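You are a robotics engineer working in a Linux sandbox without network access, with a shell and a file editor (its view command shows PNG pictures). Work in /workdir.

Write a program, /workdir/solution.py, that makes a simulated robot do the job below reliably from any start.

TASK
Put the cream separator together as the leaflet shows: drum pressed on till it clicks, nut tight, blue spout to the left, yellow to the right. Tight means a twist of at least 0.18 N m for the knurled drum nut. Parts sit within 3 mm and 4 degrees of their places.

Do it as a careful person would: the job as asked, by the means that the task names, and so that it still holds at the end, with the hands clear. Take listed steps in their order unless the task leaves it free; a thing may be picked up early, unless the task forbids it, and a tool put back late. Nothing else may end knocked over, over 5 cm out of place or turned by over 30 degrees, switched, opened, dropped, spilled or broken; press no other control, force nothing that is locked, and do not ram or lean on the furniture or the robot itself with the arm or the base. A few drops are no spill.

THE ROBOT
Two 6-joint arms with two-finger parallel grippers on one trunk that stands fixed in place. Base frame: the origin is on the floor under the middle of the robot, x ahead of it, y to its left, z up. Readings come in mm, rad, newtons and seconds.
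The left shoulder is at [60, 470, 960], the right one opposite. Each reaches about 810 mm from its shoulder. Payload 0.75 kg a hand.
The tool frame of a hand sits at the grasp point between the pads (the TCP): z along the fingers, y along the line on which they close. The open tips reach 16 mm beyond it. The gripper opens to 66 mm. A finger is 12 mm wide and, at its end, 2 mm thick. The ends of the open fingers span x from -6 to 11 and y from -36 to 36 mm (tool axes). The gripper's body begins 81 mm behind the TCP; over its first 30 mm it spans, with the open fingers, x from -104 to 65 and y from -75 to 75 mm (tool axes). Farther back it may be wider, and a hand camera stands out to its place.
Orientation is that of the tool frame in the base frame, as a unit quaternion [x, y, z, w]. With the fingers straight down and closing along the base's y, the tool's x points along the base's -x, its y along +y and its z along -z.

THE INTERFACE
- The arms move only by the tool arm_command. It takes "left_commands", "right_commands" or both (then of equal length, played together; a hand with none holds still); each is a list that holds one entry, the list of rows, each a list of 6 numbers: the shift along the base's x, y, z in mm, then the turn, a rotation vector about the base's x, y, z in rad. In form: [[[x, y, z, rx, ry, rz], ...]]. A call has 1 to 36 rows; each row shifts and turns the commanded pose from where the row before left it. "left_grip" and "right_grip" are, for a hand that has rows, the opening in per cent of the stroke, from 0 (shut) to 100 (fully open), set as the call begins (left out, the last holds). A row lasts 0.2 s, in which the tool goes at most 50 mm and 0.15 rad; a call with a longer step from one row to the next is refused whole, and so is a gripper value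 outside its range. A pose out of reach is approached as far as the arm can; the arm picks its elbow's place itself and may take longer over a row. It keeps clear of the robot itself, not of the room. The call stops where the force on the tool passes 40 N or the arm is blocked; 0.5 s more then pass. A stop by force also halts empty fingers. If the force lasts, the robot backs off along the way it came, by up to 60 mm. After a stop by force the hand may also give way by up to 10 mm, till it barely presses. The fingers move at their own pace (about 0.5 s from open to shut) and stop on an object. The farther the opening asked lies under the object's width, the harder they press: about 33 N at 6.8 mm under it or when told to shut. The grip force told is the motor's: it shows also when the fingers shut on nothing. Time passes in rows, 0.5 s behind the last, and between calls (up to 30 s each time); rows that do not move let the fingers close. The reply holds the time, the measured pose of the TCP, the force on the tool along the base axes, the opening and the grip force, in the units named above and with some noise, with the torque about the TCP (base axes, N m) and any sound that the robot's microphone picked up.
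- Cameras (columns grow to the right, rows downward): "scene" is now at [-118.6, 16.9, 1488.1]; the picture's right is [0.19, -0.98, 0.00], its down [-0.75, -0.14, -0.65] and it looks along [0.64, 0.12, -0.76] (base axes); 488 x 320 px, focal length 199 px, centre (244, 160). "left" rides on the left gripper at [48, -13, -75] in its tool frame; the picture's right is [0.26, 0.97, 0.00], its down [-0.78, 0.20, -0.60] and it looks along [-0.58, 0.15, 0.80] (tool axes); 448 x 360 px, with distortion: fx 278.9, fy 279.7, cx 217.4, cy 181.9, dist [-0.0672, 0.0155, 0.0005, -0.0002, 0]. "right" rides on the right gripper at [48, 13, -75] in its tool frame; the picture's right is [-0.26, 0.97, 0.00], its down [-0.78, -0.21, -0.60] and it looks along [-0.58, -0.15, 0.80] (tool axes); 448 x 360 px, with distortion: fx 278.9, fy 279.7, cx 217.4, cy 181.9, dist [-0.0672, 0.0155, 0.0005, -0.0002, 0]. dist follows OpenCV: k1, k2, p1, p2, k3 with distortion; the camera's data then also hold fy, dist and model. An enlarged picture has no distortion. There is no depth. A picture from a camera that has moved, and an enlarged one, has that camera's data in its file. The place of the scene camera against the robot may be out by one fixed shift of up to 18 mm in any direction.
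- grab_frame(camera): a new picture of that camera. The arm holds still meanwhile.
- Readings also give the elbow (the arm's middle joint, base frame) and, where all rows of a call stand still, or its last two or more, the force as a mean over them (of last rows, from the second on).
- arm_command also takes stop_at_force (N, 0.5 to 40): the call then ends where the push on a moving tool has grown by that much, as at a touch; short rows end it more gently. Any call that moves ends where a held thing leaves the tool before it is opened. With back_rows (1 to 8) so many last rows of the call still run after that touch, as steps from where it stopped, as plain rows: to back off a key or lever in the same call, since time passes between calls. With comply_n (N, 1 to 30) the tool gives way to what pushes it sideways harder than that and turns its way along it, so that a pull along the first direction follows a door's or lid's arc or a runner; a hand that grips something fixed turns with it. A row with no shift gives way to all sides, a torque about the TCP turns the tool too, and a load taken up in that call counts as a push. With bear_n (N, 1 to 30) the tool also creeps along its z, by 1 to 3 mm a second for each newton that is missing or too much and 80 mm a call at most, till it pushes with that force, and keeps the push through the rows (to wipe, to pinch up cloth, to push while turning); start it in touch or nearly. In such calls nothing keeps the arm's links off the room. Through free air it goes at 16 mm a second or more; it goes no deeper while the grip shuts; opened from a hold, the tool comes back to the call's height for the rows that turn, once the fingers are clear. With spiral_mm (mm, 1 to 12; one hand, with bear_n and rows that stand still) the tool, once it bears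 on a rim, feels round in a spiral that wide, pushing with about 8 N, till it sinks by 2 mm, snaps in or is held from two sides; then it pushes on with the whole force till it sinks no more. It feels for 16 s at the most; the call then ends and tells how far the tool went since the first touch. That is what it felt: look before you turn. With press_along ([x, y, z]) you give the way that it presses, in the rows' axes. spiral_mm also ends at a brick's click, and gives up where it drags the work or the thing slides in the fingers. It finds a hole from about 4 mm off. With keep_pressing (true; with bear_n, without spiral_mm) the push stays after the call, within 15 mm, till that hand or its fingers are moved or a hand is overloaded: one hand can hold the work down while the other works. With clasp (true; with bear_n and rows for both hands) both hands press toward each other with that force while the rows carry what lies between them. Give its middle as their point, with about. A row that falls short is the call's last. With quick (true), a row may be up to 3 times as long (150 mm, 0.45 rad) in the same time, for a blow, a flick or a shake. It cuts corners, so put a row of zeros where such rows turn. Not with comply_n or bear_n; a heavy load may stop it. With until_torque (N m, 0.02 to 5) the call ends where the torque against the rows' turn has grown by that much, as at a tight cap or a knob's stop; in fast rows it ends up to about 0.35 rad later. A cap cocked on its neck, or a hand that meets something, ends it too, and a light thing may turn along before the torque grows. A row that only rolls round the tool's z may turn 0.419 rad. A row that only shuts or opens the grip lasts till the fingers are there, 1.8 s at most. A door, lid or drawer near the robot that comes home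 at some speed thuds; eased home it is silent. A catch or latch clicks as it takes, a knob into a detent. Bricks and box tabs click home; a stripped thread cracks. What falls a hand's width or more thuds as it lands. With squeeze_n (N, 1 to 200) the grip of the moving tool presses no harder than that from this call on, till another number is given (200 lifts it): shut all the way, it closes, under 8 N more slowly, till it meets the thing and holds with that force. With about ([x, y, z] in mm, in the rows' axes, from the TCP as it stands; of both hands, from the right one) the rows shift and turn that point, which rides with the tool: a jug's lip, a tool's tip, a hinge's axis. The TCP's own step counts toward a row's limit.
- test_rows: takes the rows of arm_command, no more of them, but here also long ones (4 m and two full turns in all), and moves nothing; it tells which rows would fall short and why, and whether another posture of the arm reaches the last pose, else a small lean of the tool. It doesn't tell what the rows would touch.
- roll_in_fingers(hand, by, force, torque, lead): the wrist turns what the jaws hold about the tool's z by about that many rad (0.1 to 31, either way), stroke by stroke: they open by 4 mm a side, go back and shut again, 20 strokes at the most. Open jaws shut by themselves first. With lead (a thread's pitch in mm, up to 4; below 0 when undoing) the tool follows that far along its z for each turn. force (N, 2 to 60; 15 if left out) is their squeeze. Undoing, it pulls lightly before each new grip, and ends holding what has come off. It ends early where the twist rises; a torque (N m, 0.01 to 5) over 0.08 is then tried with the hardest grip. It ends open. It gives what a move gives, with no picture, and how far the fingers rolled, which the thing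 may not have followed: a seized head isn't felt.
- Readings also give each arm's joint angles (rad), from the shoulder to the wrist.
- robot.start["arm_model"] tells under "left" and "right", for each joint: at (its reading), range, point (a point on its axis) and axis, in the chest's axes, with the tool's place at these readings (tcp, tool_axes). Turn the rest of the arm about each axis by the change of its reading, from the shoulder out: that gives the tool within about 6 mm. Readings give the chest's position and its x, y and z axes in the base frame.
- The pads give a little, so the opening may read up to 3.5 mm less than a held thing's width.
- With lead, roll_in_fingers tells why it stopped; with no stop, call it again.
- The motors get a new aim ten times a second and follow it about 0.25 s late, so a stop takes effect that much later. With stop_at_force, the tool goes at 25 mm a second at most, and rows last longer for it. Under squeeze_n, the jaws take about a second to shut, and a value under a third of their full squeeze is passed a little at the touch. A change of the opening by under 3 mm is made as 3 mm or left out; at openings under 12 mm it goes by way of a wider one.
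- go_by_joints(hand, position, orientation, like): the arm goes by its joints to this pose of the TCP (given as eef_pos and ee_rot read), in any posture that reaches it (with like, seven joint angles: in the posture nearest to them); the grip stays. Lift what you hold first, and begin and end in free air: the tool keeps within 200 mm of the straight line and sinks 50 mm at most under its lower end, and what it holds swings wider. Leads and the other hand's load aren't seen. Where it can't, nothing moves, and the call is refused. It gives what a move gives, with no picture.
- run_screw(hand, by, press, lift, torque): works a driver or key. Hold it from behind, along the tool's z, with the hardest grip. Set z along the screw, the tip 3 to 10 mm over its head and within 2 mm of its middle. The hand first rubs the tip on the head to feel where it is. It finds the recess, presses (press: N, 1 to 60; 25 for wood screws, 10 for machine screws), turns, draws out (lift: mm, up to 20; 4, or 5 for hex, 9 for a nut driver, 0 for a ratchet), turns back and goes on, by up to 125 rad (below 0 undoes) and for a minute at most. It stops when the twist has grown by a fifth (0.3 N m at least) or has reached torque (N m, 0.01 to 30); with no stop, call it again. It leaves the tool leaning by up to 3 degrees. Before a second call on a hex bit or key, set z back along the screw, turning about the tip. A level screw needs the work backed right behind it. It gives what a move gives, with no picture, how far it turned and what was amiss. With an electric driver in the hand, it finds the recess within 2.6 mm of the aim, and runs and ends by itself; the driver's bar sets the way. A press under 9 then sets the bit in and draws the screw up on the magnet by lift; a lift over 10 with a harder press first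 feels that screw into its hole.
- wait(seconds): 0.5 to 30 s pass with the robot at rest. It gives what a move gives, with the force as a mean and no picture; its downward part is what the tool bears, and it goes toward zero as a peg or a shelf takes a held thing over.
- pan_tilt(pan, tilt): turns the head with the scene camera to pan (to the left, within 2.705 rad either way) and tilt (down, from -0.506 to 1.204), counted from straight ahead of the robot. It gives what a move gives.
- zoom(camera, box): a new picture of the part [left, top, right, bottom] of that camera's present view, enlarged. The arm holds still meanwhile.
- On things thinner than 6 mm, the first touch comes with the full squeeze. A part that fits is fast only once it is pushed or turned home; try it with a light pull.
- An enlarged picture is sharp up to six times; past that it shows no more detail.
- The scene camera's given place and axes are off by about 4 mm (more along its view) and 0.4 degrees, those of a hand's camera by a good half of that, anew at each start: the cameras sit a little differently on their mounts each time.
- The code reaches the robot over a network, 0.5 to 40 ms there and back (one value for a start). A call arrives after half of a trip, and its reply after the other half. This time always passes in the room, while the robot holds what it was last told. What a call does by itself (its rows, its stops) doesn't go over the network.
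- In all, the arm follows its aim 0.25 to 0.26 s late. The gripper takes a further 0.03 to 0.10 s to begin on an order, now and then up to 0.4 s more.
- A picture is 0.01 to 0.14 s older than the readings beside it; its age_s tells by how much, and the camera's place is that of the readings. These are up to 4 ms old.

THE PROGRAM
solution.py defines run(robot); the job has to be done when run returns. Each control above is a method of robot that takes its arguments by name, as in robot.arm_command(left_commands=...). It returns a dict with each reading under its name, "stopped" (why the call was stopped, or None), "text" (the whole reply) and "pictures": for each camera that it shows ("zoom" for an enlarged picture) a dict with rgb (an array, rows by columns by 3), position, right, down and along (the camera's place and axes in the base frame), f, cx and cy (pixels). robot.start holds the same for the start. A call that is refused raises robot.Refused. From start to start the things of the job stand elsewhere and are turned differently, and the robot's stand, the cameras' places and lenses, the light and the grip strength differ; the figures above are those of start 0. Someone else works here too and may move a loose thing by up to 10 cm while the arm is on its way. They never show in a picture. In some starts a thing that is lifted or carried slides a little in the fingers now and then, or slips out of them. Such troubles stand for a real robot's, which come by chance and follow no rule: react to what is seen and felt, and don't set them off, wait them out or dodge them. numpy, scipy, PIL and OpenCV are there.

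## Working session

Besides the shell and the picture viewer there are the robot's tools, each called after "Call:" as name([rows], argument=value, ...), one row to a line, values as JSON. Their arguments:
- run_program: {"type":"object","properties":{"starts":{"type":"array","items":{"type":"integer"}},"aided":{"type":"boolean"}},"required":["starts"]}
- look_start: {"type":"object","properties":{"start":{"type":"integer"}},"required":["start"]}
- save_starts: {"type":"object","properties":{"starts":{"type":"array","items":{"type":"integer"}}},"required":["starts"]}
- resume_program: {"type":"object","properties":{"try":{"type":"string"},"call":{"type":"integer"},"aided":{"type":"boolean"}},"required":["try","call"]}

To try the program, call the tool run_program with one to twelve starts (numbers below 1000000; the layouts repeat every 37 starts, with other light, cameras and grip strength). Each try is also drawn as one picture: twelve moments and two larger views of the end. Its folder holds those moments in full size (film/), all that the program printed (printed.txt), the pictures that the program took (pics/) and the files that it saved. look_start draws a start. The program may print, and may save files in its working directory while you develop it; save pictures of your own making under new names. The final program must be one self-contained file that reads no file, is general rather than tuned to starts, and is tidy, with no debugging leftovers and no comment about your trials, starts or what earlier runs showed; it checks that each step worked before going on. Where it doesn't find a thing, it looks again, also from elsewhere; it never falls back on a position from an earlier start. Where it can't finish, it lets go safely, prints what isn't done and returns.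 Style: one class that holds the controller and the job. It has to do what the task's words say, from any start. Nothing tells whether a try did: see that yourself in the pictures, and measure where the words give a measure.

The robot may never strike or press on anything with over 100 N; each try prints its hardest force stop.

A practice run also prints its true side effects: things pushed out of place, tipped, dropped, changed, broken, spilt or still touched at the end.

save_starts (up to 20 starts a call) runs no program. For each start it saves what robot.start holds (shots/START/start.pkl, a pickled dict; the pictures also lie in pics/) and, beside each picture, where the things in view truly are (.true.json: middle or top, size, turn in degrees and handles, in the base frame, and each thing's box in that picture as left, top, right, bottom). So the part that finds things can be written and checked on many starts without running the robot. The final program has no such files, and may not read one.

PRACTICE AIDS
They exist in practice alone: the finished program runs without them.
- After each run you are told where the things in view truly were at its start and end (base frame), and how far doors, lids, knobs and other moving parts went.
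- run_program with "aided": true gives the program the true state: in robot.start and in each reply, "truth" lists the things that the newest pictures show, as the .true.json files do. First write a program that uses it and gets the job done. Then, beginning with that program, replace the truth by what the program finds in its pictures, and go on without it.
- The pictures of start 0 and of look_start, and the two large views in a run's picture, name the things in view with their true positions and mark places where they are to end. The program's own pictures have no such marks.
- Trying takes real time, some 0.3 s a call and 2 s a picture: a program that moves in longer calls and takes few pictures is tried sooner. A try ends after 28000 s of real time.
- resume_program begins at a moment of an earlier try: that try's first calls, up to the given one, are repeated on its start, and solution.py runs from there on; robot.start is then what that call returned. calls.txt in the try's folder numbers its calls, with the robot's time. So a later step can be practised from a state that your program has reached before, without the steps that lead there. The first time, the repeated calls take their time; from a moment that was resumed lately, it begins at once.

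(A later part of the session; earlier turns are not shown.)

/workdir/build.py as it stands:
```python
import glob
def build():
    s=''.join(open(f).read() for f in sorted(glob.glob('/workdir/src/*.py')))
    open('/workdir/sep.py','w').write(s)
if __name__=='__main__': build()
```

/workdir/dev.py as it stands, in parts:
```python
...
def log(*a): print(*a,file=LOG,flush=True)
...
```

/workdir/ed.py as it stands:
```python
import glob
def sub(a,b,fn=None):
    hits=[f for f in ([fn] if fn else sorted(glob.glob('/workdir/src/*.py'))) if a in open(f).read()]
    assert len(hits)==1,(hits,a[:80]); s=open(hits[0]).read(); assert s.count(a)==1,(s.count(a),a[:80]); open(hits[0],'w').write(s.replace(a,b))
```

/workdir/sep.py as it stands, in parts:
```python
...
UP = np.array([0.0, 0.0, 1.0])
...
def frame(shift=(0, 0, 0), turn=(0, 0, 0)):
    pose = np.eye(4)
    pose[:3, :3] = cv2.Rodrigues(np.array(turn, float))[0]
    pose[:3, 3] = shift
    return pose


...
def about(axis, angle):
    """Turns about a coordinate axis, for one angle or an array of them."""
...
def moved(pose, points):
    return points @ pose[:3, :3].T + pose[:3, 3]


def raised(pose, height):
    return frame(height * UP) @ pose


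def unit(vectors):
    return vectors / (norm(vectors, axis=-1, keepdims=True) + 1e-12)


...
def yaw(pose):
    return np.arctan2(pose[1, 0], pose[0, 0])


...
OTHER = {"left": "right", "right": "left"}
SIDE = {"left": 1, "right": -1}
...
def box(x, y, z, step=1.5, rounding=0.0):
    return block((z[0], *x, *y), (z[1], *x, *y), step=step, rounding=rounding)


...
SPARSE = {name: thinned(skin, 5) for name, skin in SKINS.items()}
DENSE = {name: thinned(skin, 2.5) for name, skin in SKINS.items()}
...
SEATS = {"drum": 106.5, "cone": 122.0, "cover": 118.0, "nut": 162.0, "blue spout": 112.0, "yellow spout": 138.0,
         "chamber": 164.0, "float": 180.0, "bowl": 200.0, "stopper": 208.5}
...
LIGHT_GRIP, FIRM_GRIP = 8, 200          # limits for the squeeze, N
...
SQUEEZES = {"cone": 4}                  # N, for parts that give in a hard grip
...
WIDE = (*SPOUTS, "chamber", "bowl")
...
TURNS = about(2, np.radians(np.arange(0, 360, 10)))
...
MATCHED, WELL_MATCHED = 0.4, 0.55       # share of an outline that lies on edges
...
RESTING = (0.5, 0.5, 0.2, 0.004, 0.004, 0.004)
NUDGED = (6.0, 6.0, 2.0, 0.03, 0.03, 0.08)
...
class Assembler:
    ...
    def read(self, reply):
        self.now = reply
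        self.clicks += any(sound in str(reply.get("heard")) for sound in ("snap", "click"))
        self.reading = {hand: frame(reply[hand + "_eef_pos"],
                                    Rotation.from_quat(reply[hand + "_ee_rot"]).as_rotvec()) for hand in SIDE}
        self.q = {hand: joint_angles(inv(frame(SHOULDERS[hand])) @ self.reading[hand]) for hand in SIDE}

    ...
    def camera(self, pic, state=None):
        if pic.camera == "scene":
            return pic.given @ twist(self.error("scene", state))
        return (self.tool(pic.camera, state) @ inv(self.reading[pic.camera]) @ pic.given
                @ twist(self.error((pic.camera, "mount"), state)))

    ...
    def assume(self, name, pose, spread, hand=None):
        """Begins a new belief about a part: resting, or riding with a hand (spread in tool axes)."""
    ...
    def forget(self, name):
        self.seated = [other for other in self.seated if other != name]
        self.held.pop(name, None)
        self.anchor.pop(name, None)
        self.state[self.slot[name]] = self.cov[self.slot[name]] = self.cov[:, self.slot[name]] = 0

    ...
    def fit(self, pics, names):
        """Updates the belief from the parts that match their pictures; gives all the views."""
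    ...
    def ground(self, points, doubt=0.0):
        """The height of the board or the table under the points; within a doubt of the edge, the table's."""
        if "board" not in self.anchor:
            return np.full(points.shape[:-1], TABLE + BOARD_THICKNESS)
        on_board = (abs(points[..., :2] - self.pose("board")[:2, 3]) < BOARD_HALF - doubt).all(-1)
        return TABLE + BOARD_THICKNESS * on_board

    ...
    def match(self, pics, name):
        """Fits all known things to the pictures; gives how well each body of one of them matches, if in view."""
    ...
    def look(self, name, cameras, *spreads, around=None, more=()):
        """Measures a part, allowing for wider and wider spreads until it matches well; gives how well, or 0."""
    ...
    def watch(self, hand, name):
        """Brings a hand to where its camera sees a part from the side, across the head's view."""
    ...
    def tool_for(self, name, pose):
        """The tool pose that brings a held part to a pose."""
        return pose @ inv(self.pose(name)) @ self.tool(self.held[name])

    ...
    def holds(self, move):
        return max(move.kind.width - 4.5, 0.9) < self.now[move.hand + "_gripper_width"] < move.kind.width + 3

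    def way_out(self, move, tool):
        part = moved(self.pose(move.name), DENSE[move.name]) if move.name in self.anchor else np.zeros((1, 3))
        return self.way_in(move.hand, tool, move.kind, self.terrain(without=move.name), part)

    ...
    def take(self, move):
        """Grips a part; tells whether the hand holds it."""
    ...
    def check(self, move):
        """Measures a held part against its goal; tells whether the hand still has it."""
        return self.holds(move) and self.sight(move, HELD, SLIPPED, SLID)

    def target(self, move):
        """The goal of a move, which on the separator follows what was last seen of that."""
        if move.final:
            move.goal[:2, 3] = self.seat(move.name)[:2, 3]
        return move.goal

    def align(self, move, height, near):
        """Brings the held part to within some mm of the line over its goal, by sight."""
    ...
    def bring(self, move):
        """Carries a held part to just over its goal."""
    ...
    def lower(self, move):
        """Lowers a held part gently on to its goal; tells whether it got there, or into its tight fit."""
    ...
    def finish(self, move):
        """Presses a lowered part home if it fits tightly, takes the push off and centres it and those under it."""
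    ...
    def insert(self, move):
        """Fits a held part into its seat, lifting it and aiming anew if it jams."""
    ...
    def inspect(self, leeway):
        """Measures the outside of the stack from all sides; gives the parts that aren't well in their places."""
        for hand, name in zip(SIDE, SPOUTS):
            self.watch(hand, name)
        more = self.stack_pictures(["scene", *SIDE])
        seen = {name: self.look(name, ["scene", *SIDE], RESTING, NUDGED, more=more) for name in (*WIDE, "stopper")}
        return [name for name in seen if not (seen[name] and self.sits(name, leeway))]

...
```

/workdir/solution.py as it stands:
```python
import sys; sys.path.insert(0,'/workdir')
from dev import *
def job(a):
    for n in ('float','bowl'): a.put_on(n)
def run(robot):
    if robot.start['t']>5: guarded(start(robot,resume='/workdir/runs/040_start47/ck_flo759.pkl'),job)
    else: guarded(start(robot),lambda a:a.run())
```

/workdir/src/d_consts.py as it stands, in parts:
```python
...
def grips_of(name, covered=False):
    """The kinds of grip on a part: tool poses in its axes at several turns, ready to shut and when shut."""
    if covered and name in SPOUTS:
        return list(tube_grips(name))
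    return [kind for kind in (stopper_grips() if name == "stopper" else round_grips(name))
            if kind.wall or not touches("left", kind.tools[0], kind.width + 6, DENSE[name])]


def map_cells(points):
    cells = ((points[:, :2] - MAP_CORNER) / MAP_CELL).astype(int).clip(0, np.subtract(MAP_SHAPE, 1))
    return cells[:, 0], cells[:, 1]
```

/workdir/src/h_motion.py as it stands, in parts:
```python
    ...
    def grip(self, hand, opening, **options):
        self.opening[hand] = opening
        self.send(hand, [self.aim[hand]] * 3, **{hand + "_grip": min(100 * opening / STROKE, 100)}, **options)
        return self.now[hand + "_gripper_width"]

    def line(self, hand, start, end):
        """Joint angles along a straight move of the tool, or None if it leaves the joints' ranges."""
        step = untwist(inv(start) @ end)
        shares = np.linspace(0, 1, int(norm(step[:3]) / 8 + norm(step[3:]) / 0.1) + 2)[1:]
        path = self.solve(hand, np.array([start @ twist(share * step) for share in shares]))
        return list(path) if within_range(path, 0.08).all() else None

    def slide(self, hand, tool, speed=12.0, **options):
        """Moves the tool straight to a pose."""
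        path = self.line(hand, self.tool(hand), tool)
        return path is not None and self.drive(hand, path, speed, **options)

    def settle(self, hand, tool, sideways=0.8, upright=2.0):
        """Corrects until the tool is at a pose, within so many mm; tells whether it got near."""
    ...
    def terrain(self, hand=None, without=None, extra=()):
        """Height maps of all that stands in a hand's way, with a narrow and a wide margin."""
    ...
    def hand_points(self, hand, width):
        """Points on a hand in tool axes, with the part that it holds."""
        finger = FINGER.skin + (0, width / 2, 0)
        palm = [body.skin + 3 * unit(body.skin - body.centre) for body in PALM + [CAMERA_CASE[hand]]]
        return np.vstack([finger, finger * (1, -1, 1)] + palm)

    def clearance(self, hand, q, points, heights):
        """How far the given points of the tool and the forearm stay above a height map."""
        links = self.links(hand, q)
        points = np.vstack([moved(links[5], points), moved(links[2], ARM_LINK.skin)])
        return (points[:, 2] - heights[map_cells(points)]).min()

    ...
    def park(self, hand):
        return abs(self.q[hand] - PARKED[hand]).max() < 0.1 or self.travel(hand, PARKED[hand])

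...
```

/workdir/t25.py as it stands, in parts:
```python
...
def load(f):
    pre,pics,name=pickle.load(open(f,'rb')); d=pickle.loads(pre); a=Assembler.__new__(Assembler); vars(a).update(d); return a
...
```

```bash
cd /workdir; cp -r src old/src_042; cat > /tmp/e1.py <<'E'
from ed import sub
sub('''        outside = self.way_out(move, self.tool(move.hand))
        self.slide(move.hand, raised(self.tool(move.hand), 35) if outside is None else outside)
''','''        tool = self.tool(move.hand)
        ways = [self.way_out(move, tool)] + [frame(35 * unit(upward * UP - tool[:3, 2])) @ tool
                                             for upward in (100, 3, 0.6, 0)]
        if not any(way is not None and self.slide(move.hand, way) for way in ways):
            self.park(move.hand)
''')
sub('''            if not self.look(name, [hand], RESTING, NUDGED):
                self.forget(name)
                return False
            if self.misfit''','''            if not self.look(name, [hand], RESTING, NUDGED, MISJUDGED):
                self.forget(name)
                return False
            if self.misfit''')
sub('''RELEASED = (''','''MISJUDGED = (6.0, 6.0, 6.0, 0.03, 0.03, 0.08)
RELEASED = (''')
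sub('''        self.grip(hand, 0, squeeze_n=SQUEEZES.get(name, FIRM_GRIP))
        if not self.holds(move):
            return False
        self.assume(name, self.tool''','''        for _ in range(2):
            if self.grip(hand, 0, squeeze_n=SQUEEZES.get(name, FIRM_GRIP)) < move.kind.width + 3:
                break
        if not self.holds(move):
            return False
        self.assume(name, self.tool''')
sub('''    def lift(self, move):
        """Lifts a gripped part clear; tells whether it came along."""
''','''    def sidestep(self, move):
        """The shortest level shift that takes a gripped part out from under a spout or the bowl, if it is there."""
        hand, tool, part = move.hand, self.tool(move.hand), moved(move.start, SPARSE[move.name])
        others = np.vstack([moved(self.pose(name), DENSE[name]) for name in self.anchor
                            if name not in (move.name, "board")])
        around, above = cKDTree(others), cKDTree(others[others[:, 2] > part[:, 2].max() + 3, :2])
        if above.query(part[:, :2])[0].min() > 5:
            return None
        points, heights = self.hand_points(hand, move.kind.width), self.terrain(hand, move.name).narrow
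        for distance, way in itertools.product(range(10, 110, 10), TURNS[::2, :3, 0]):
            stops = [part + share * distance * way + 3 * UP for share in (0.25, 0.5, 0.75, 1)]
            path = self.line(hand, tool, frame(distance * way + 3 * UP) @ tool)
            if (path is not None and above.query(stops[-1][:, :2])[0].min() > 10
                    and all(around.query(stop)[0].min() > 4 and (stop[:, 2] > self.ground(stop)).all() for stop in stops)
                    and all(self.clearance(hand, q, points, heights) > 0 for q in path)):
                return frame(distance * way)
        return None

    def lift(self, move):
        """Lifts a gripped part clear; tells whether it came along."""
        aside = self.sidestep(move)
        if aside is not None:
            tool, move.start = raised(self.tool(move.hand), 3), aside @ move.start
            self.settle(move.hand, tool, 2.0, 1.5)
            self.settle(move.hand, aside @ tool, 2.0, 2.5)
''')
sub('''        for _ in range(4):
            self.settle(move.hand, self.tool_for(move.name, raised(self.target(move), height)), near, 2.5)
''','''        for _ in range(4):
            tool = self.tool_for(move.name, raised(self.target(move), height))
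            if move.name == "stopper" and self.line(move.hand, self.tool(move.hand), tool) is None:
                move.goal = turned_like(move.goal, self.pose(move.name))        # it has swivelled in the grip
            self.settle(move.hand, self.tool_for(move.name, raised(move.goal, height)), near, 2.5)
''')
sub('''                move.goal = move.goal @ about(2, yaw(inv(move.goal) @ move.start))
            self.watch(OTHER[move.hand], name)
            done = self.take(move) and self.check(move) and self.finish(move)
        else:
            done = (self.take(move) and self.lift(move) and self.bring(move)
                    and (self.insert(move) if move.final else self.lower(move)))
''','''                move.goal = turned_like(move.goal, move.start)
            self.watch(OTHER[move.hand], name)
            done = self.take(move) and self.check(move) and self.finish(move)
        elif self.take(move):
            done = self.lift(move) and self.bring(move) and (self.insert(move) if move.final else self.lower(move))
        else:
            done = move.final = False
''')
sub('''def tool_pointing(''','''def turned_like(pose, other):
    """A pose turned about its own z as far as another one is."""
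    return pose @ about(2, yaw(inv(pose) @ other))


def tool_pointing(''')
sub('''        if not move.final:
            return self.align(move, rise, 4.0)
''','''        if not move.final:
            return self.align(move, rise, 4.0)
        if name == "stopper":
            self.look("bowl", ["scene", *SIDE], RESTING, NUDGED)
''')
sub('''(10, 22.3, 1), (4.7, 22.3, 0),
                       (4.7, 87, 0), (0, 87, 0)]), box((-22, 22), (-5.8, 5.8), (87, 104.2), rounding=2.5)],''','''(10, 22.3, 1), (4.85, 22.3, 0),
                       (4.85, 86.8, 0), (0, 86.8, 0)]), box((-21.7, 21.7), (-5.8, 5.8), (86.8, 104.2), rounding=2.5)],''')
sub('''"stopper": 208.5}''','''"stopper": 208.2}''')
sub('''            if best is None or np.mean(qualities) > max(np.mean(best.qualities) + 0.05, MATCHED):
                best = Record(qualities=qualities, state=self.state, cov=self.cov, anchor=self.anchor[name])
            self.state, self.cov, self.anchor[name] = best.state, best.cov, best.anchor
            if (min if spread is spreads[0] else np.mean)(best.qualities) > WELL_MATCHED:
''','''            merit = np.mean(qualities + qualities[:1])
            if best is None or merit > max(best.merit + 0.05, MATCHED):
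                best = Record(qualities=qualities, merit=merit, state=self.state, cov=self.cov,
                              anchor=self.anchor[name])
            self.state, self.cov, self.anchor[name] = best.state, best.cov, best.anchor
            if min(best.qualities) > (WELL_MATCHED if spread is spreads[0] else MATCHED) and best.merit > WELL_MATCHED:
''')
sub('''                    evidence, points = (quality - 0.35) * np.sqrt(count), moved(self.pose(name, state), DENSE[name])
                    sunk = (self.ground(points, 2.5) - points[:, 2]).max() > 6.5
                    if quality > 0.45 and evidence > max(most, 1.0) and not sunk:
''','''                    evidence = (quality - 0.35) * np.sqrt(count)
                    if quality > 0.45 and evidence > max(most, 1.0) and self.sunk(name, state) < 6.5:
''')
sub('''            self.fit(pics, [name])
        return most
''','''            self.fit(pics, [name])
            pivot, rest = self.anchor[name]
            ray = self.camera(pics[0])[:3, 3] - pivot[:3, 3]
            self.anchor[name] = frame(ray / ray[2] * max(self.sunk(name) - 0.5, 0)) @ pivot, rest
        return most
''')
sub('''    def colour(self, pic, name, state):''','''    def sunk(self, name, state=None):
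        """How deep a part would reach into the ground where it is believed to be."""
        points = moved(self.pose(name, state), DENSE[name])
        return (self.ground(points, 2.5) - points[:, 2]).max()

    def colour(self, pic, name, state):''')
sub('''        self.assume(name, inv(self.pose("motor")) @ (self.pose(name) if pose is None else pose), RESTING)
''','''        pose = inv(self.pose("motor")) @ (self.pose(name) if pose is None else pose)
        if name in WIDE:
            pose = frame((*pose[:2, 3], SEATS[name]), (0, 0, yaw(pose)))
        self.assume(name, pose, RESTING)
''')
sub('''(54.5, 6.5, 0), (60.1, 6.5, 1), (60.1, 42.3, 1), (57.2, 42.3, 1),
                       (57.2, 12, 0),''','''(54.5, 6.5, 0), (60, 6.5, 1), (60, 42.1, 1), (57.1, 42.1, 1),
                       (57.1, 12, 0),''')
sub('faulty = self.inspect(2.2 + 0.1 * attempt)','faulty = self.inspect(2.0 + 0.12 * attempt)')
E
PYTHONPATH=. python /tmp/e1.py && python build.py && cat t25.py | head -20
```

```text
import sys,pickle; sys.path.insert(0,'/workdir')
from dev import *
def load(f):
    pre,pics,name=pickle.load(open(f,'rb')); d=pickle.loads(pre); a=Assembler.__new__(Assembler); vars(a).update(d); return a
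if __name__=='__main__':
    a=load('runs/041_start66/ov/0813.pkl'); print(list(a.anchor), a.seated, a.pose('motor')[:3,3], a.pose('board')[:3,3])
    P=a.pose('stopper'); print(P, moved(P,np.array([[0,0,0],[0,0,96],[22,0,96],[-22,0,96]])))
    a.q={h:PARKED[h] for h in SIDE}
    t=a.terrain(without='stopper'); st=a.terminal('stopper',P,0,t,True); kinds=grips_of('stopper')
    print(np.isfinite(st.costs).sum((1,2)))
    idx=np.argsort(st.costs.ravel())[:400]; n=0
    for i in idx:
        h,k,tn=np.unravel_index(i,st.costs.shape)
        if not np.isfinite(st.costs[h,k,tn]): break
        hand=list(SIDE)[h]; tool=st.tools[k,tn]; there=moved(tool,a.hand_points(hand,kinds[k].opening)); c=there[:,2]-t.narrow[map_cells(there)]
        ok=a.way_in(hand,tool,kinds[k],t,moved(P,DENSE['stopper'])) is not None
        if n<25 or ok: print(hand,'%.1f'%st.costs[h,k,tn],'w',kinds[k].width,'tilt %.0f'%np.degrees(np.arccos(-tool[2,2])),'clear %.1f'%c.min(),there[c.argmin()].round(),ok)
        n+=1
```

```bash
cd /workdir; cat > t28.py <<'E'
from t25 import *
import glob,time
a=load('runs/041_start65/ov/0918.pkl'); b=load('runs/041_start65/ov/0911.pkl')
b.now=a.now
k=[k for k in grips_of('stopper') if k.width==44][0]
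m=Record(name='stopper',hand='left',start=b.pose('stopper'),kind=k)
t=time.time(); print(b.sidestep(m),time.time()-t)
print(cKDTree(np.zeros((0,2))).query(np.zeros((3,2))))
# how often does it trigger in all takes
for f in sorted(glob.glob('runs/04[01]_*/log.txt')):
    L=open(f).read().split('\n'); d=os.path.dirname(f)
    for i,l in enumerate(L):
        mm=__import__('re').match(r'  (\d+) grip ([lr]) 0 ->',l)
        if mm:
            for kk in range(i-1,i-9,-1):
                m2=__import__('re').match(r' (\d+b*) match (\D+?) q',L[kk])
                if m2: break
            if not m2 or m2[2]=='nut' and 'STROKE' in ' '.join(L[i:i+8]): continue
            b=load(f'{d}/ov/{m2[1]}.pkl'); name=m2[2]
            if name not in b.anchor or name=='motor' or b.pose(name)[2,3]>800: continue
            part=moved(b.pose(name),SPARSE[name]); others=np.vstack([moved(b.pose(n),DENSE[n]) for n in b.anchor if n not in(name,'board')])
            dd=cKDTree(others[others[:,2]>part[:,2].max()+3,:2]).query(part[:,:2])[0].min()
            if dd<15: print(d,m2[1],name,round(dd,1),b.sidestep(Record(name=name,hand='left' if mm[2]=='l' else 'right',start=b.pose(name),kind=grips_of(name)[0])) is not None)
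E
OMP_NUM_THREADS=1 python t28.py
```

```text
None 0.6408958435058594
(array([inf, inf, inf]), array([0, 0, 0]))
runs/040_start45 0708 chamber 12.7 False
runs/041_start50 0730 float 13.5 False
runs/041_start65 0911 stopper 0.0 False
```

```bash
cd /workdir; cat > t29.py <<'E'
from t25 import *
a=load('runs/041_start65/ov/0918.pkl'); self=load('runs/041_start65/ov/0911.pkl')
k=[k for k in grips_of('stopper') if k.width==44][0]
move=Record(name='stopper',hand='left',start=self.pose('stopper'),kind=k)
hand, tool, part = move.hand, self.tool(move.hand), moved(move.start, SPARSE[move.name])
print(inv(move.start)@tool)
others = np.vstack([moved(self.pose(name), DENSE[name]) for name in self.anchor if name not in (move.name, "board")])
around, above = cKDTree(others), cKDTree(others[others[:, 2] > part[:, 2].max() + 3, :2])
points, heights = self.hand_points(hand, move.kind.width), self.terrain(hand, move.name).narrow
print(self.clearance(hand,self.q[hand],points,heights))
for distance, way in itertools.product((20,30,40), TURNS[::2, :3, 0]):
    stops = [part + share * distance * way + 3 * UP for share in (0.25, 0.5, 0.75, 1)]
    path = self.line(hand, tool, frame(distance * way + 3 * UP) @ tool)
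    print(distance,way[:2],above.query(stops[-1][:, :2])[0].min().round(1),min(around.query(stop)[0].min() for stop in stops).round(1),path is not None and min(self.clearance(hand, q, points, heights) for q in path).round(1))
E
OMP_NUM_THREADS=1 python t29.py
```

```text
[[  0.19   0.97  -0.15   1.96]
 [  0.74  -0.24  -0.63   5.19]
 [ -0.64   0.01  -0.77 110.52]
 [  0.     0.     0.     1.  ]]
-40.32453950132253
20 [1. 0.] 2.9 0.2 -41.1
20 [0.94 0.34] 1.8 0.5 -41.0
20 [0.77 0.64] 0.1 0.3 -40.8
20 [0.5  0.87] 0.2 0.1 -40.5
20 [0.17 0.98] 0.2 1.2 -39.5
20 [-0.17  0.98] 0.3 1.8 -38.7
20 [-0.5   0.87] 0.3 3.1 -36.8
20 [-0.77  0.64] 0.2 4.4 -33.6
20 [-0.94  0.34] 0.1 5.7 -31.7
20 [-1.  0.] 0.2 6.1 -32.0
20 [-0.94 -0.34] 0.1 6.3 -32.2
20 [-0.77 -0.64] 0.0 5.9 -34.5
20 [-0.5  -0.87] 0.1 5.1 -37.6
20 [-0.17 -0.98] 0.1 4.3 -39.8
20 [ 0.17 -0.98] 0.2 2.7 -41.1
20 [ 0.5  -0.87] 0.1 1.5 -41.4
20 [ 0.77 -0.64] 0.2 0.7 -41.5
20 [ 0.94 -0.34] 1.8 0.3 -41.4
30 [1. 0.] 12.9 0.2 -41.4
30 [0.94 0.34] 11.1 0.3 -41.2
30 [0.77 0.64] 7.7 0.4 -41.0
30 [0.5  0.87] 6.6 0.4 -40.6
30 [0.17 0.98] 6.9 1.3 -39.7
30 [-0.17  0.98] 6.9 2.5 -39.0
30 [-0.5   0.87] 6.3 4.4 -36.9
30 [-0.77  0.64] 6.9 6.2 -33.8
30 [-0.94  0.34] 2.4 7.2 -32.0
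30 [-1.  0.] 0.0 7.2 -31.9
30 [-0.94 -0.34] 0.1 7.2 -38.0
30 [-0.77 -0.64] 0.1 7.6 -37.0
30 [-0.5  -0.87] 0.1 7.3 -38.6
30 [-0.17 -0.98] 0.1 5.5 -185.4
30 [ 0.17 -0.98] 0.1 3.8 -185.4
30 [ 0.5  -0.87] 0.2 1.7 -181.3
30 [ 0.77 -0.64] 6.3 0.7 -41.9
30 [ 0.94 -0.34] 11.2 0.5 -41.6
40 [1. 0.] 22.9 0.2 -41.6
40 [0.94 0.34] 20.5 0.3 -41.5
40 [0.77 0.64] 17.7 0.6 -41.3
40 [0.5  0.87] 16.2 0.1 -41.0
40 [0.17 0.98] 16.9 1.2 -40.0
40 [-0.17  0.98] 16.8 2.9 -39.2
40 [-0.5   0.87] 16.2 5.7 -37.3
40 [-0.77  0.64] 15.4 7.5 -34.1
40 [-0.94  0.34] 10.9 7.5 -32.2
40 [-1.  0.] 4.8 7.2 -32.5
40 [-0.94 -0.34] 0.1 7.3 -38.5
40 [-0.77 -0.64] 0.3 7.7 -39.3
40 [-0.5  -0.87] 0.1 8.0 -185.4
40 [-0.17 -0.98] 0.0 7.3 -189.4
40 [ 0.17 -0.98] 0.2 4.5 -189.4
40 [ 0.5  -0.87] 0.4 1.8 -188.9
40 [ 0.77 -0.64] 5.8 1.3 -42.0
40 [ 0.94 -0.34] 19.5 0.3 -41.9
```

```bash
cd /workdir; cat > /tmp/e2.py <<'E'
from ed import sub
s=open('src/k_job.py').read(); i=s.index('    def sidestep'); j=s.index('    def lift(')
s=s[:i]+'''    def sidestep(self, move):
        """The shortest level shift that takes a gripped part out from under a spout or the bowl, if it is there."""
        def roofed(shift, margin):
            return any((heights[map_cells(points + shift + margin * way)] > points[:, 2] + 25).any() for way in ways)

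        hand, tool, ways = move.hand, self.tool(move.hand), TURNS[::2, :3, 0]
        points = np.vstack([moved(move.start, SPARSE[move.name]), moved(tool, self.hand_points(hand, move.kind.width))])
        heights = self.terrain(hand, move.name).narrow
        if not roofed(0, 1):
            return None
        others = cKDTree(np.vstack([moved(self.pose(name), DENSE[name]) for name in self.anchor
                                    if name not in (move.name, "board")]))
        for distance, way in itertools.product(range(10, 110, 10), ways):
            stops = [points + share * distance * way + 3 * UP for share in (0.25, 0.5, 0.75, 1)]
            if not roofed(distance * way, 7) and self.line(hand, tool, frame(distance * way) @ tool) and all(
                    others.query(stop)[0].min() > 4 and (stop[:, 2] > self.ground(stop)).all() for stop in stops):
                return frame(distance * way)
        return None

'''+s[j:]
open('src/k_job.py','w').write(s)
E
PYTHONPATH=. python /tmp/e2.py && python build.py; sed -i 's/if dd<15: print(d,m2\[1\],name,round(dd,1),b.sidestep(Record(name=name,hand=.left. if mm\[2\]==.l. else .right.,start=b.pose(name),kind=grips_of(name)\[0\])) is not None)/r=b.sidestep(Record(name=name,hand="left" if mm[2]=="l" else "right",start=b.pose(name),kind=Record(width=float(l.split("->")[1].split()[0]))))\n            if r is not None: print(d,m2[1],name,round(dd,1),r[:3,3])/' t28.py; OMP_NUM_THREADS=1 python t28.py
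```

```text
[[  1.     0.     0.   -30.64]
 [  0.     1.     0.    25.71]
 [  0.     0.     1.     0.  ]
 [  0.     0.     0.     1.  ]] 1.2179009914398193
(array([inf, inf, inf]), array([0, 0, 0]))
runs/041_start65 0911 stopper 0.0 [-30.64  25.71   0.  ]
```

```bash
cd /workdir; cp full.py solution.py; cat solution.py; du -sh runs; rm -rf runs/03[0-5]_*/pics
```

```text
import sys; sys.path.insert(0,'/workdir')
from dev import *
def run(robot): guarded(start(robot),lambda a:a.run())
20G	runs
```

Call:
run_program(starts=[70,72,73,102,103,104,75,77,79,83,94,95], aided=true)

```text
start 70: the program ran to its end; ended at 1485 s after 1252 calls; force stops 0; side effects: none; picture: runs/043_start70/film.png
truly, at the start (base frame, mm): dividing cone middle [344.0, -100.0, 774.0], turned 112.0 degrees; drum cover middle [468.0, -207.0, 780.0], turned -31.0 degrees; skim milk spout middle [605.0, -315.0, 774.0], turned 0.0 degrees; cream spout middle [440.0, -362.0, 774.0], turned -180.0 degrees; float chamber middle [374.0, 153.0, 779.0], turned 15.0 degrees; milk float middle [422.0, 288.0, 769.0], turned -79.0 degrees; separator bowl middle [580.0, 223.0, 800.0], turned -90.0 degrees; milk stopper middle [689.0, 53.0, 802.0], turned 56.0 degrees; separator drum middle [363.0, -13.0, 792.0], turned -143.0 degrees; knurled drum nut middle [549.0, -183.0, 764.0], turned -72.0 degrees; separator motor middle [565.0, -75.0, 820.0], turned -90.0 degrees; dairy board middle [515.0, -75.0, 764.0], turned -90.0 degrees
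truly, at the end (base frame, mm): skim milk spout middle [566.0, -34.0, 886.0], turned 180.0 degrees; cream spout middle [566.0, -108.0, 912.0], turned 0.0 degrees; float chamber middle [566.0, -74.0, 943.0], turned -25.0 degrees; separator bowl middle [566.0, -74.0, 1000.0], turned -119.0 degrees; milk stopper middle [566.0, -73.0, 1018.0], turned -91.0 degrees; scrap tray middle [485.0, 595.0, 764.0], turned -90.0 degrees; brass thumb nut middle [390.0, 730.0, 758.0], turned -90.0 degrees
The separator is put together.

start 72: the program ran to its end; ended at 1037 s after 970 calls; force stops 0; side effects: none; picture: runs/043_start72/film.png
truly, at the start (base frame, mm): dividing cone middle [350.0, -112.0, 775.0], turned -90.0 degrees; drum cover middle [290.0, -196.0, 778.0], turned 13.0 degrees; skim milk spout middle [555.0, -315.0, 774.0], turned 0.0 degrees; cream spout middle [363.0, -378.0, 774.0], turned -30.0 degrees; float chamber middle [370.0, 97.0, 779.0], turned -90.0 degrees; milk float middle [339.0, 279.0, 769.0], turned -131.0 degrees; separator bowl middle [530.0, 223.0, 800.0], turned -90.0 degrees; milk stopper middle [637.0, -83.0, 802.0], turned -89.0 degrees; separator drum middle [350.0, -25.0, 792.0], turned -90.0 degrees; knurled drum nut middle [387.0, -222.0, 764.0], turned 169.0 degrees; separator motor middle [515.0, -75.0, 820.0], turned -90.0 degrees; dairy board middle [465.0, -75.0, 764.0], turned -90.0 degrees
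truly, at the end (base frame, mm): skim milk spout middle [516.0, -33.0, 886.0], turned -180.0 degrees; cream spout middle [517.0, -106.0, 912.0], turned 2.0 degrees; float chamber middle [515.0, -73.0, 943.0], turned -107.0 degrees; separator bowl middle [515.0, -74.0, 1000.0], turned 179.0 degrees; milk stopper middle [515.0, -73.0, 1018.0], turned -91.0 degrees; scrap tray middle [435.0, 595.0, 764.0], turned -90.0 degrees; brass thumb nut middle [340.0, 730.0, 758.0], turned -90.0 degrees
The separator is put together.

start 73: the program ran to its end; ended at 929 s after 831 calls; force stops 0; side effects: none; picture: runs/043_start73/film.png
truly, at the start (base frame, mm): dividing cone middle [323.0, -52.0, 775.0], turned -106.0 degrees; drum cover middle [293.0, -155.0, 779.0], turned 12.0 degrees; skim milk spout middle [555.0, -265.0, 774.0], turned 0.0 degrees; cream spout middle [390.0, -312.0, 774.0], turned -180.0 degrees; float chamber middle [370.0, 147.0, 779.0], turned -90.0 degrees; milk float middle [372.0, 370.0, 769.0], turned 84.0 degrees; separator bowl middle [530.0, 273.0, 800.0], turned -90.0 degrees; milk stopper middle [645.0, 140.0, 802.0], turned 133.0 degrees; separator drum middle [350.0, 25.0, 792.0], turned -90.0 degrees; knurled drum nut middle [427.0, -183.0, 764.0], turned -54.0 degrees; separator motor middle [515.0, -25.0, 820.0], turned -90.0 degrees; dairy board middle [465.0, -25.0, 764.0], turned -90.0 degrees
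truly, at the end (base frame, mm): skim milk spout middle [516.0, 15.0, 886.0], turned 180.0 degrees; cream spout middle [515.0, -58.0, 912.0], turned 0.0 degrees; float chamber middle [515.0, -26.0, 943.0], turned -110.0 degrees; separator bowl middle [516.0, -26.0, 1000.0], turned -171.0 degrees; milk stopper middle [516.0, -26.0, 1018.0], turned 90.0 degrees; scrap tray middle [435.0, 645.0, 764.0], turned -90.0 degrees; brass thumb nut middle [340.0, 780.0, 758.0], turned -90.0 degrees
The separator is put together.

start 102: the program ran to its end; ended at 1159 s after 1055 calls; force stops 0; side effects: none; picture: runs/043_start102/film.png
truly, at the start (base frame, mm): dividing cone middle [338.0, -110.0, 773.0], turned -69.0 degrees; drum cover middle [358.0, -202.0, 780.0], turned 74.0 degrees; skim milk spout middle [605.0, -315.0, 774.0], turned 0.0 degrees; cream spout middle [440.0, -362.0, 774.0], turned -180.0 degrees; float chamber middle [388.0, 95.0, 779.0], turned -1.0 degrees; milk float middle [366.0, 269.0, 769.0], turned -23.0 degrees; separator bowl middle [580.0, 223.0, 800.0], turned -90.0 degrees; milk stopper middle [578.0, 61.0, 810.0], turned -135.0 degrees; separator drum middle [400.0, -25.0, 792.0], turned -90.0 degrees; knurled drum nut middle [490.0, -227.0, 764.0], turned -24.0 degrees; separator motor middle [565.0, -75.0, 820.0], turned -90.0 degrees; dairy board middle [515.0, -75.0, 764.0], turned -90.0 degrees
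truly, at the end (base frame, mm): skim milk spout middle [566.0, -36.0, 886.0], turned 180.0 degrees; cream spout middle [565.0, -110.0, 912.0], turned 0.0 degrees; float chamber middle [564.0, -77.0, 943.0], turned -37.0 degrees; separator bowl middle [564.0, -78.0, 1000.0], turned -151.0 degrees; milk stopper middle [563.0, -77.0, 1018.0], turned -91.0 degrees; scrap tray middle [485.0, 595.0, 764.0], turned -90.0 degrees; brass thumb nut middle [390.0, 730.0, 758.0], turned -90.0 degrees
The separator is put together.

start 103: the program ran to its end; ended at 969 s after 858 calls; force stops 0; side effects: none; picture: runs/043_start103/film.png
truly, at the start (base frame, mm): dividing cone middle [300.0, -112.0, 775.0], turned -90.0 degrees; drum cover middle [300.0, -198.0, 780.0], turned -90.0 degrees; skim milk spout middle [505.0, -315.0, 774.0], turned 0.0 degrees; cream spout middle [340.0, -362.0, 774.0], turned 180.0 degrees; float chamber middle [320.0, 97.0, 779.0], turned -90.0 degrees; milk float middle [313.0, 307.0, 769.0], turned -76.0 degrees; separator bowl middle [480.0, 223.0, 800.0], turned -90.0 degrees; milk stopper middle [575.0, 98.0, 810.0], turned 16.0 degrees; separator drum middle [300.0, -25.0, 792.0], turned -90.0 degrees; knurled drum nut middle [364.0, -218.0, 764.0], turned -177.0 degrees; separator motor middle [465.0, -75.0, 820.0], turned -90.0 degrees; dairy board middle [415.0, -75.0, 764.0], turned -90.0 degrees
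truly, at the end (base frame, mm): skim milk spout middle [466.0, -36.0, 886.0], turned -180.0 degrees; cream spout middle [465.0, -109.0, 912.0], turned 0.0 degrees; float chamber middle [466.0, -75.0, 943.0], turned -101.0 degrees; separator bowl middle [467.0, -76.0, 1000.0], turned -51.0 degrees; milk stopper middle [467.0, -76.0, 1018.0], turned 91.0 degrees; scrap tray middle [385.0, 595.0, 764.0], turned -90.0 degrees; brass thumb nut middle [290.0, 730.0, 758.0], turned -90.0 degrees
The separator is put together.

start 104: the program ran to its end; ended at 1454 s after 1275 calls; force stops 0; side effects: none; picture: runs/043_start104/film.png
truly, at the start (base frame, mm): dividing cone middle [350.0, -162.0, 775.0], turned -90.0 degrees; drum cover middle [350.0, -248.0, 780.0], turned -90.0 degrees; skim milk spout middle [555.0, -365.0, 774.0], turned 0.0 degrees; cream spout middle [363.0, -397.0, 774.0], turned 17.0 degrees; float chamber middle [370.0, 47.0, 779.0], turned -90.0 degrees; milk float middle [413.0, 244.0, 769.0], turned 54.0 degrees; separator bowl middle [614.0, 162.0, 800.0], turned -177.0 degrees; milk stopper middle [641.0, 13.0, 802.0], turned 16.0 degrees; separator drum middle [288.0, -75.0, 791.0], turned -55.0 degrees; knurled drum nut middle [440.0, -250.0, 764.0], turned -90.0 degrees; separator motor middle [515.0, -125.0, 820.0], turned -90.0 degrees; dairy board middle [465.0, -125.0, 764.0], turned -90.0 degrees
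truly, at the end (base frame, mm): skim milk spout middle [515.0, -83.0, 886.0], turned 179.0 degrees; cream spout middle [513.0, -155.0, 912.0], turned -1.0 degrees; float chamber middle [513.0, -123.0, 943.0], turned -101.0 degrees; separator bowl middle [513.0, -124.0, 1000.0], turned 134.0 degrees; milk stopper middle [513.0, -124.0, 1018.0], turned 92.0 degrees; brass thumb nut middle [340.0, 680.0, 758.0], turned -90.0 degrees; scrap tray middle [435.0, 545.0, 764.0], turned -90.0 degrees; roller guard middle [340.0, 768.0, 754.0], turned -90.0 degrees
The separator is put together.

start 75: the program ran to its end; ended at 1078 s after 936 calls; force stops 0; side effects: none; picture: runs/043_start75/film.png
truly, at the start (base frame, mm): dividing cone middle [350.0, -162.0, 775.0], turned -90.0 degrees; drum cover middle [371.0, -281.0, 780.0], turned -5.0 degrees; skim milk spout middle [555.0, -365.0, 774.0], turned 0.0 degrees; cream spout middle [351.0, -446.0, 774.0], turned -38.0 degrees; float chamber middle [370.0, 47.0, 779.0], turned -90.0 degrees; milk float middle [348.0, 199.0, 769.0], turned -57.0 degrees; separator bowl middle [627.0, 154.0, 800.0], turned 161.0 degrees; milk stopper middle [502.0, -28.0, 774.0], turned 36.0 degrees; separator drum middle [350.0, -75.0, 792.0], turned -90.0 degrees; knurled drum nut middle [440.0, -250.0, 764.0], turned -90.0 degrees; separator motor middle [515.0, -125.0, 820.0], turned -90.0 degrees; dairy board middle [465.0, -125.0, 764.0], turned -90.0 degrees
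truly, at the end (base frame, mm): skim milk spout middle [513.0, -84.0, 886.0], turned 180.0 degrees; cream spout middle [514.0, -157.0, 912.0], turned 0.0 degrees; float chamber middle [513.0, -123.0, 943.0], turned -125.0 degrees; separator bowl middle [514.0, -124.0, 1000.0], turned -179.0 degrees; milk stopper middle [514.0, -123.0, 1018.0], turned 90.0 degrees; scrap tray middle [435.0, 545.0, 764.0], turned -90.0 degrees; brass thumb nut middle [340.0, 680.0, 758.0], turned -90.0 degrees; roller guard middle [340.0, 768.0, 754.0], turned -90.0 degrees
The separator is put together.

start 77: the program ran to its end; ended at 954 s after 805 calls; force stops 0; side effects: none; picture: runs/043_start77/film.png
truly, at the start (base frame, mm): dividing cone middle [350.0, -112.0, 775.0], turned -90.0 degrees; drum cover middle [309.0, -218.0, 780.0], turned -107.0 degrees; skim milk spout middle [555.0, -315.0, 774.0], turned 0.0 degrees; cream spout middle [390.0, -362.0, 774.0], turned 180.0 degrees; float chamber middle [366.0, 129.0, 779.0], turned -21.0 degrees; milk float middle [395.0, 285.0, 769.0], turned 126.0 degrees; separator bowl middle [568.0, 226.0, 800.0], turned -13.0 degrees; milk stopper middle [637.0, 70.0, 802.0], turned 109.0 degrees; separator drum middle [329.0, -27.0, 792.0], turned -90.0 degrees; knurled drum nut middle [459.0, -223.0, 764.0], turned 125.0 degrees; separator motor middle [515.0, -75.0, 820.0], turned -90.0 degrees; dairy board middle [465.0, -75.0, 764.0], turned -90.0 degrees
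truly, at the end (base frame, mm): skim milk spout middle [515.0, -35.0, 886.0], turned 180.0 degrees; cream spout middle [515.0, -107.0, 912.0], turned 0.0 degrees; float chamber middle [515.0, -75.0, 943.0], turned -43.0 degrees; separator bowl middle [515.0, -75.0, 1000.0], turned -122.0 degrees; milk stopper middle [515.0, -75.0, 1018.0], turned 91.0 degrees; scrap tray middle [435.0, 595.0, 764.0], turned -90.0 degrees; brass thumb nut middle [340.0, 730.0, 758.0], turned -90.0 degrees
The separator is put together.

start 79: the program ran to its end; ended at 1132 s after 976 calls; force stops 0; side effects: none; picture: runs/043_start79/film.png
truly, at the start (base frame, mm): dividing cone middle [400.0, -162.0, 775.0], turned -90.0 degrees; drum cover middle [363.0, -247.0, 780.0], turned -135.0 degrees; skim milk spout middle [605.0, -365.0, 774.0], turned 0.0 degrees; cream spout middle [422.0, -440.0, 774.0], turned 133.0 degrees; float chamber middle [373.0, 84.0, 779.0], turned 149.0 degrees; milk float middle [421.0, 237.0, 769.0], turned 118.0 degrees; separator bowl middle [580.0, 173.0, 800.0], turned -90.0 degrees; milk stopper middle [672.0, 0.0, 810.0], turned -107.0 degrees; separator drum middle [378.0, -65.0, 792.0], turned 26.0 degrees; knurled drum nut middle [490.0, -250.0, 764.0], turned -90.0 degrees; separator motor middle [565.0, -125.0, 820.0], turned -90.0 degrees; dairy board middle [515.0, -125.0, 764.0], turned -90.0 degrees
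truly, at the end (base frame, mm): skim milk spout middle [566.0, -84.0, 886.0], turned 179.0 degrees; cream spout middle [566.0, -156.0, 912.0], turned 1.0 degrees; float chamber middle [566.0, -123.0, 943.0], turned 109.0 degrees; separator bowl middle [565.0, -123.0, 1000.0], turned -110.0 degrees; milk stopper middle [565.0, -124.0, 1018.0], turned -90.0 degrees; brass thumb nut middle [390.0, 680.0, 758.0], turned -90.0 degrees; scrap tray middle [485.0, 545.0, 764.0], turned -90.0 degrees; roller guard middle [390.0, 768.0, 754.0], turned -90.0 degrees
The separator is put together.

start 83: the program ran to its end; ended at 432 s after 267 calls; force stops 0; side effects: none; picture: runs/043_start83/film.png
truly, at the start (base frame, mm): dividing cone middle [284.0, -60.0, 772.0], turned -18.0 degrees; drum cover middle [381.0, -154.0, 780.0], turned -106.0 degrees; skim milk spout middle [553.0, -310.0, 774.0], turned -1.0 degrees; cream spout middle [365.0, -312.0, 774.0], turned 179.0 degrees; float chamber middle [370.0, 147.0, 779.0], turned -90.0 degrees; milk float middle [290.0, 296.0, 767.0], turned -52.0 degrees; separator bowl middle [530.0, 273.0, 800.0], turned -90.0 degrees; milk stopper middle [578.0, 142.0, 810.0], turned -56.0 degrees; separator drum middle [350.0, 25.0, 792.0], turned -90.0 degrees; knurled drum nut middle [447.0, -138.0, 764.0], turned 100.0 degrees; separator motor middle [515.0, -25.0, 820.0], turned -90.0 degrees; dairy board middle [465.0, -25.0, 764.0], turned -90.0 degrees
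truly, at the end (base frame, mm): dividing cone middle [515.0, -25.0, 897.0], turned -95.0 degrees; drum cover middle [441.0, -115.0, 786.0], turned -100.0 degrees; skim milk spout middle [553.0, -310.0, 774.0], turned -1.0 degrees; cream spout middle [365.0, -312.0, 774.0], turned 179.0 degrees; float chamber middle [370.0, 147.0, 779.0], turned -90.0 degrees; milk float middle [290.0, 296.0, 767.0], turned -52.0 degrees; separator bowl middle [530.0, 273.0, 800.0], turned -90.0 degrees; milk stopper middle [578.0, 142.0, 810.0], turned -56.0 degrees; separator drum middle [515.0, -25.0, 899.0], turned -104.0 degrees; scrap tray middle [435.0, 645.0, 764.0], turned -90.0 degrees; brass thumb nut middle [340.0, 780.0, 758.0], turned -90.0 degrees
Not done: the cover was not found. Still loose: cover, nut, blue spout, yellow spout, chamber, float, bowl, stopper.

start 94: the program ran to its end; ended at 1498 s after 1325 calls; force stops 0; side effects: none; picture: runs/043_start94/film.png
truly, at the start (base frame, mm): dividing cone middle [388.0, -87.0, 773.0], turned -153.0 degrees; drum cover middle [457.0, -187.0, 780.0], turned 80.0 degrees; skim milk spout middle [655.0, -265.0, 774.0], turned 0.0 degrees; cream spout middle [424.0, -334.0, 774.0], turned 7.0 degrees; float chamber middle [470.0, 147.0, 779.0], turned -90.0 degrees; milk float middle [426.0, 321.0, 769.0], turned -22.0 degrees; separator bowl middle [630.0, 273.0, 800.0], turned -90.0 degrees; milk stopper middle [628.0, 158.0, 810.0], turned -179.0 degrees; separator drum middle [457.0, 36.0, 792.0], turned 20.0 degrees; knurled drum nut middle [560.0, -217.0, 764.0], turned -24.0 degrees; separator motor middle [615.0, -25.0, 820.0], turned -90.0 degrees; dairy board middle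 [565.0, -25.0, 764.0], turned -90.0 degrees
truly, at the end (base frame, mm): skim milk spout middle [614.0, 15.0, 886.0], turned -179.0 degrees; cream spout middle [616.0, -58.0, 912.0], turned 0.0 degrees; float chamber middle [615.0, -25.0, 943.0], turned -89.0 degrees; separator bowl middle [615.0, -26.0, 1000.0], turned -171.0 degrees; milk stopper middle [615.0, -25.0, 1018.0], turned -130.0 degrees; scrap tray middle [535.0, 645.0, 764.0], turned -90.0 degrees
The separator is put together.

start 95: the program ran to its end; ended at 1117 s after 1103 calls; force stops 0; side effects: none; picture: runs/043_start95/film.png
truly, at the start (base frame, mm): dividing cone middle [350.0, -62.0, 775.0], turned -90.0 degrees; drum cover middle [330.0, -158.0, 780.0], turned -2.0 degrees; skim milk spout middle [555.0, -265.0, 774.0], turned 0.0 degrees; cream spout middle [390.0, -312.0, 774.0], turned 180.0 degrees; float chamber middle [370.0, 147.0, 779.0], turned -90.0 degrees; milk float middle [294.0, 273.0, 768.0], turned -10.0 degrees; separator bowl middle [530.0, 273.0, 800.0], turned -90.0 degrees; milk stopper middle [647.0, 127.0, 802.0], turned -99.0 degrees; separator drum middle [308.0, 36.0, 792.0], turned -155.0 degrees; knurled drum nut middle [449.0, -137.0, 764.0], turned -75.0 degrees; separator motor middle [515.0, -25.0, 820.0], turned -90.0 degrees; dairy board middle [465.0, -25.0, 764.0], turned -90.0 degrees
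truly, at the end (base frame, mm): skim milk spout middle [516.0, 15.0, 886.0], turned -179.0 degrees; cream spout middle [518.0, -59.0, 912.0], turned 2.0 degrees; float chamber middle [517.0, -26.0, 943.0], turned -101.0 degrees; separator bowl middle [517.0, -26.0, 1000.0], turned 163.0 degrees; milk stopper middle [517.0, -25.0, 1018.0], turned -88.0 degrees; scrap tray middle [435.0, 645.0, 764.0], turned -90.0 degrees; brass thumb nut middle [340.0, 780.0, 758.0], turned -90.0 degrees
The separator is put together.
```

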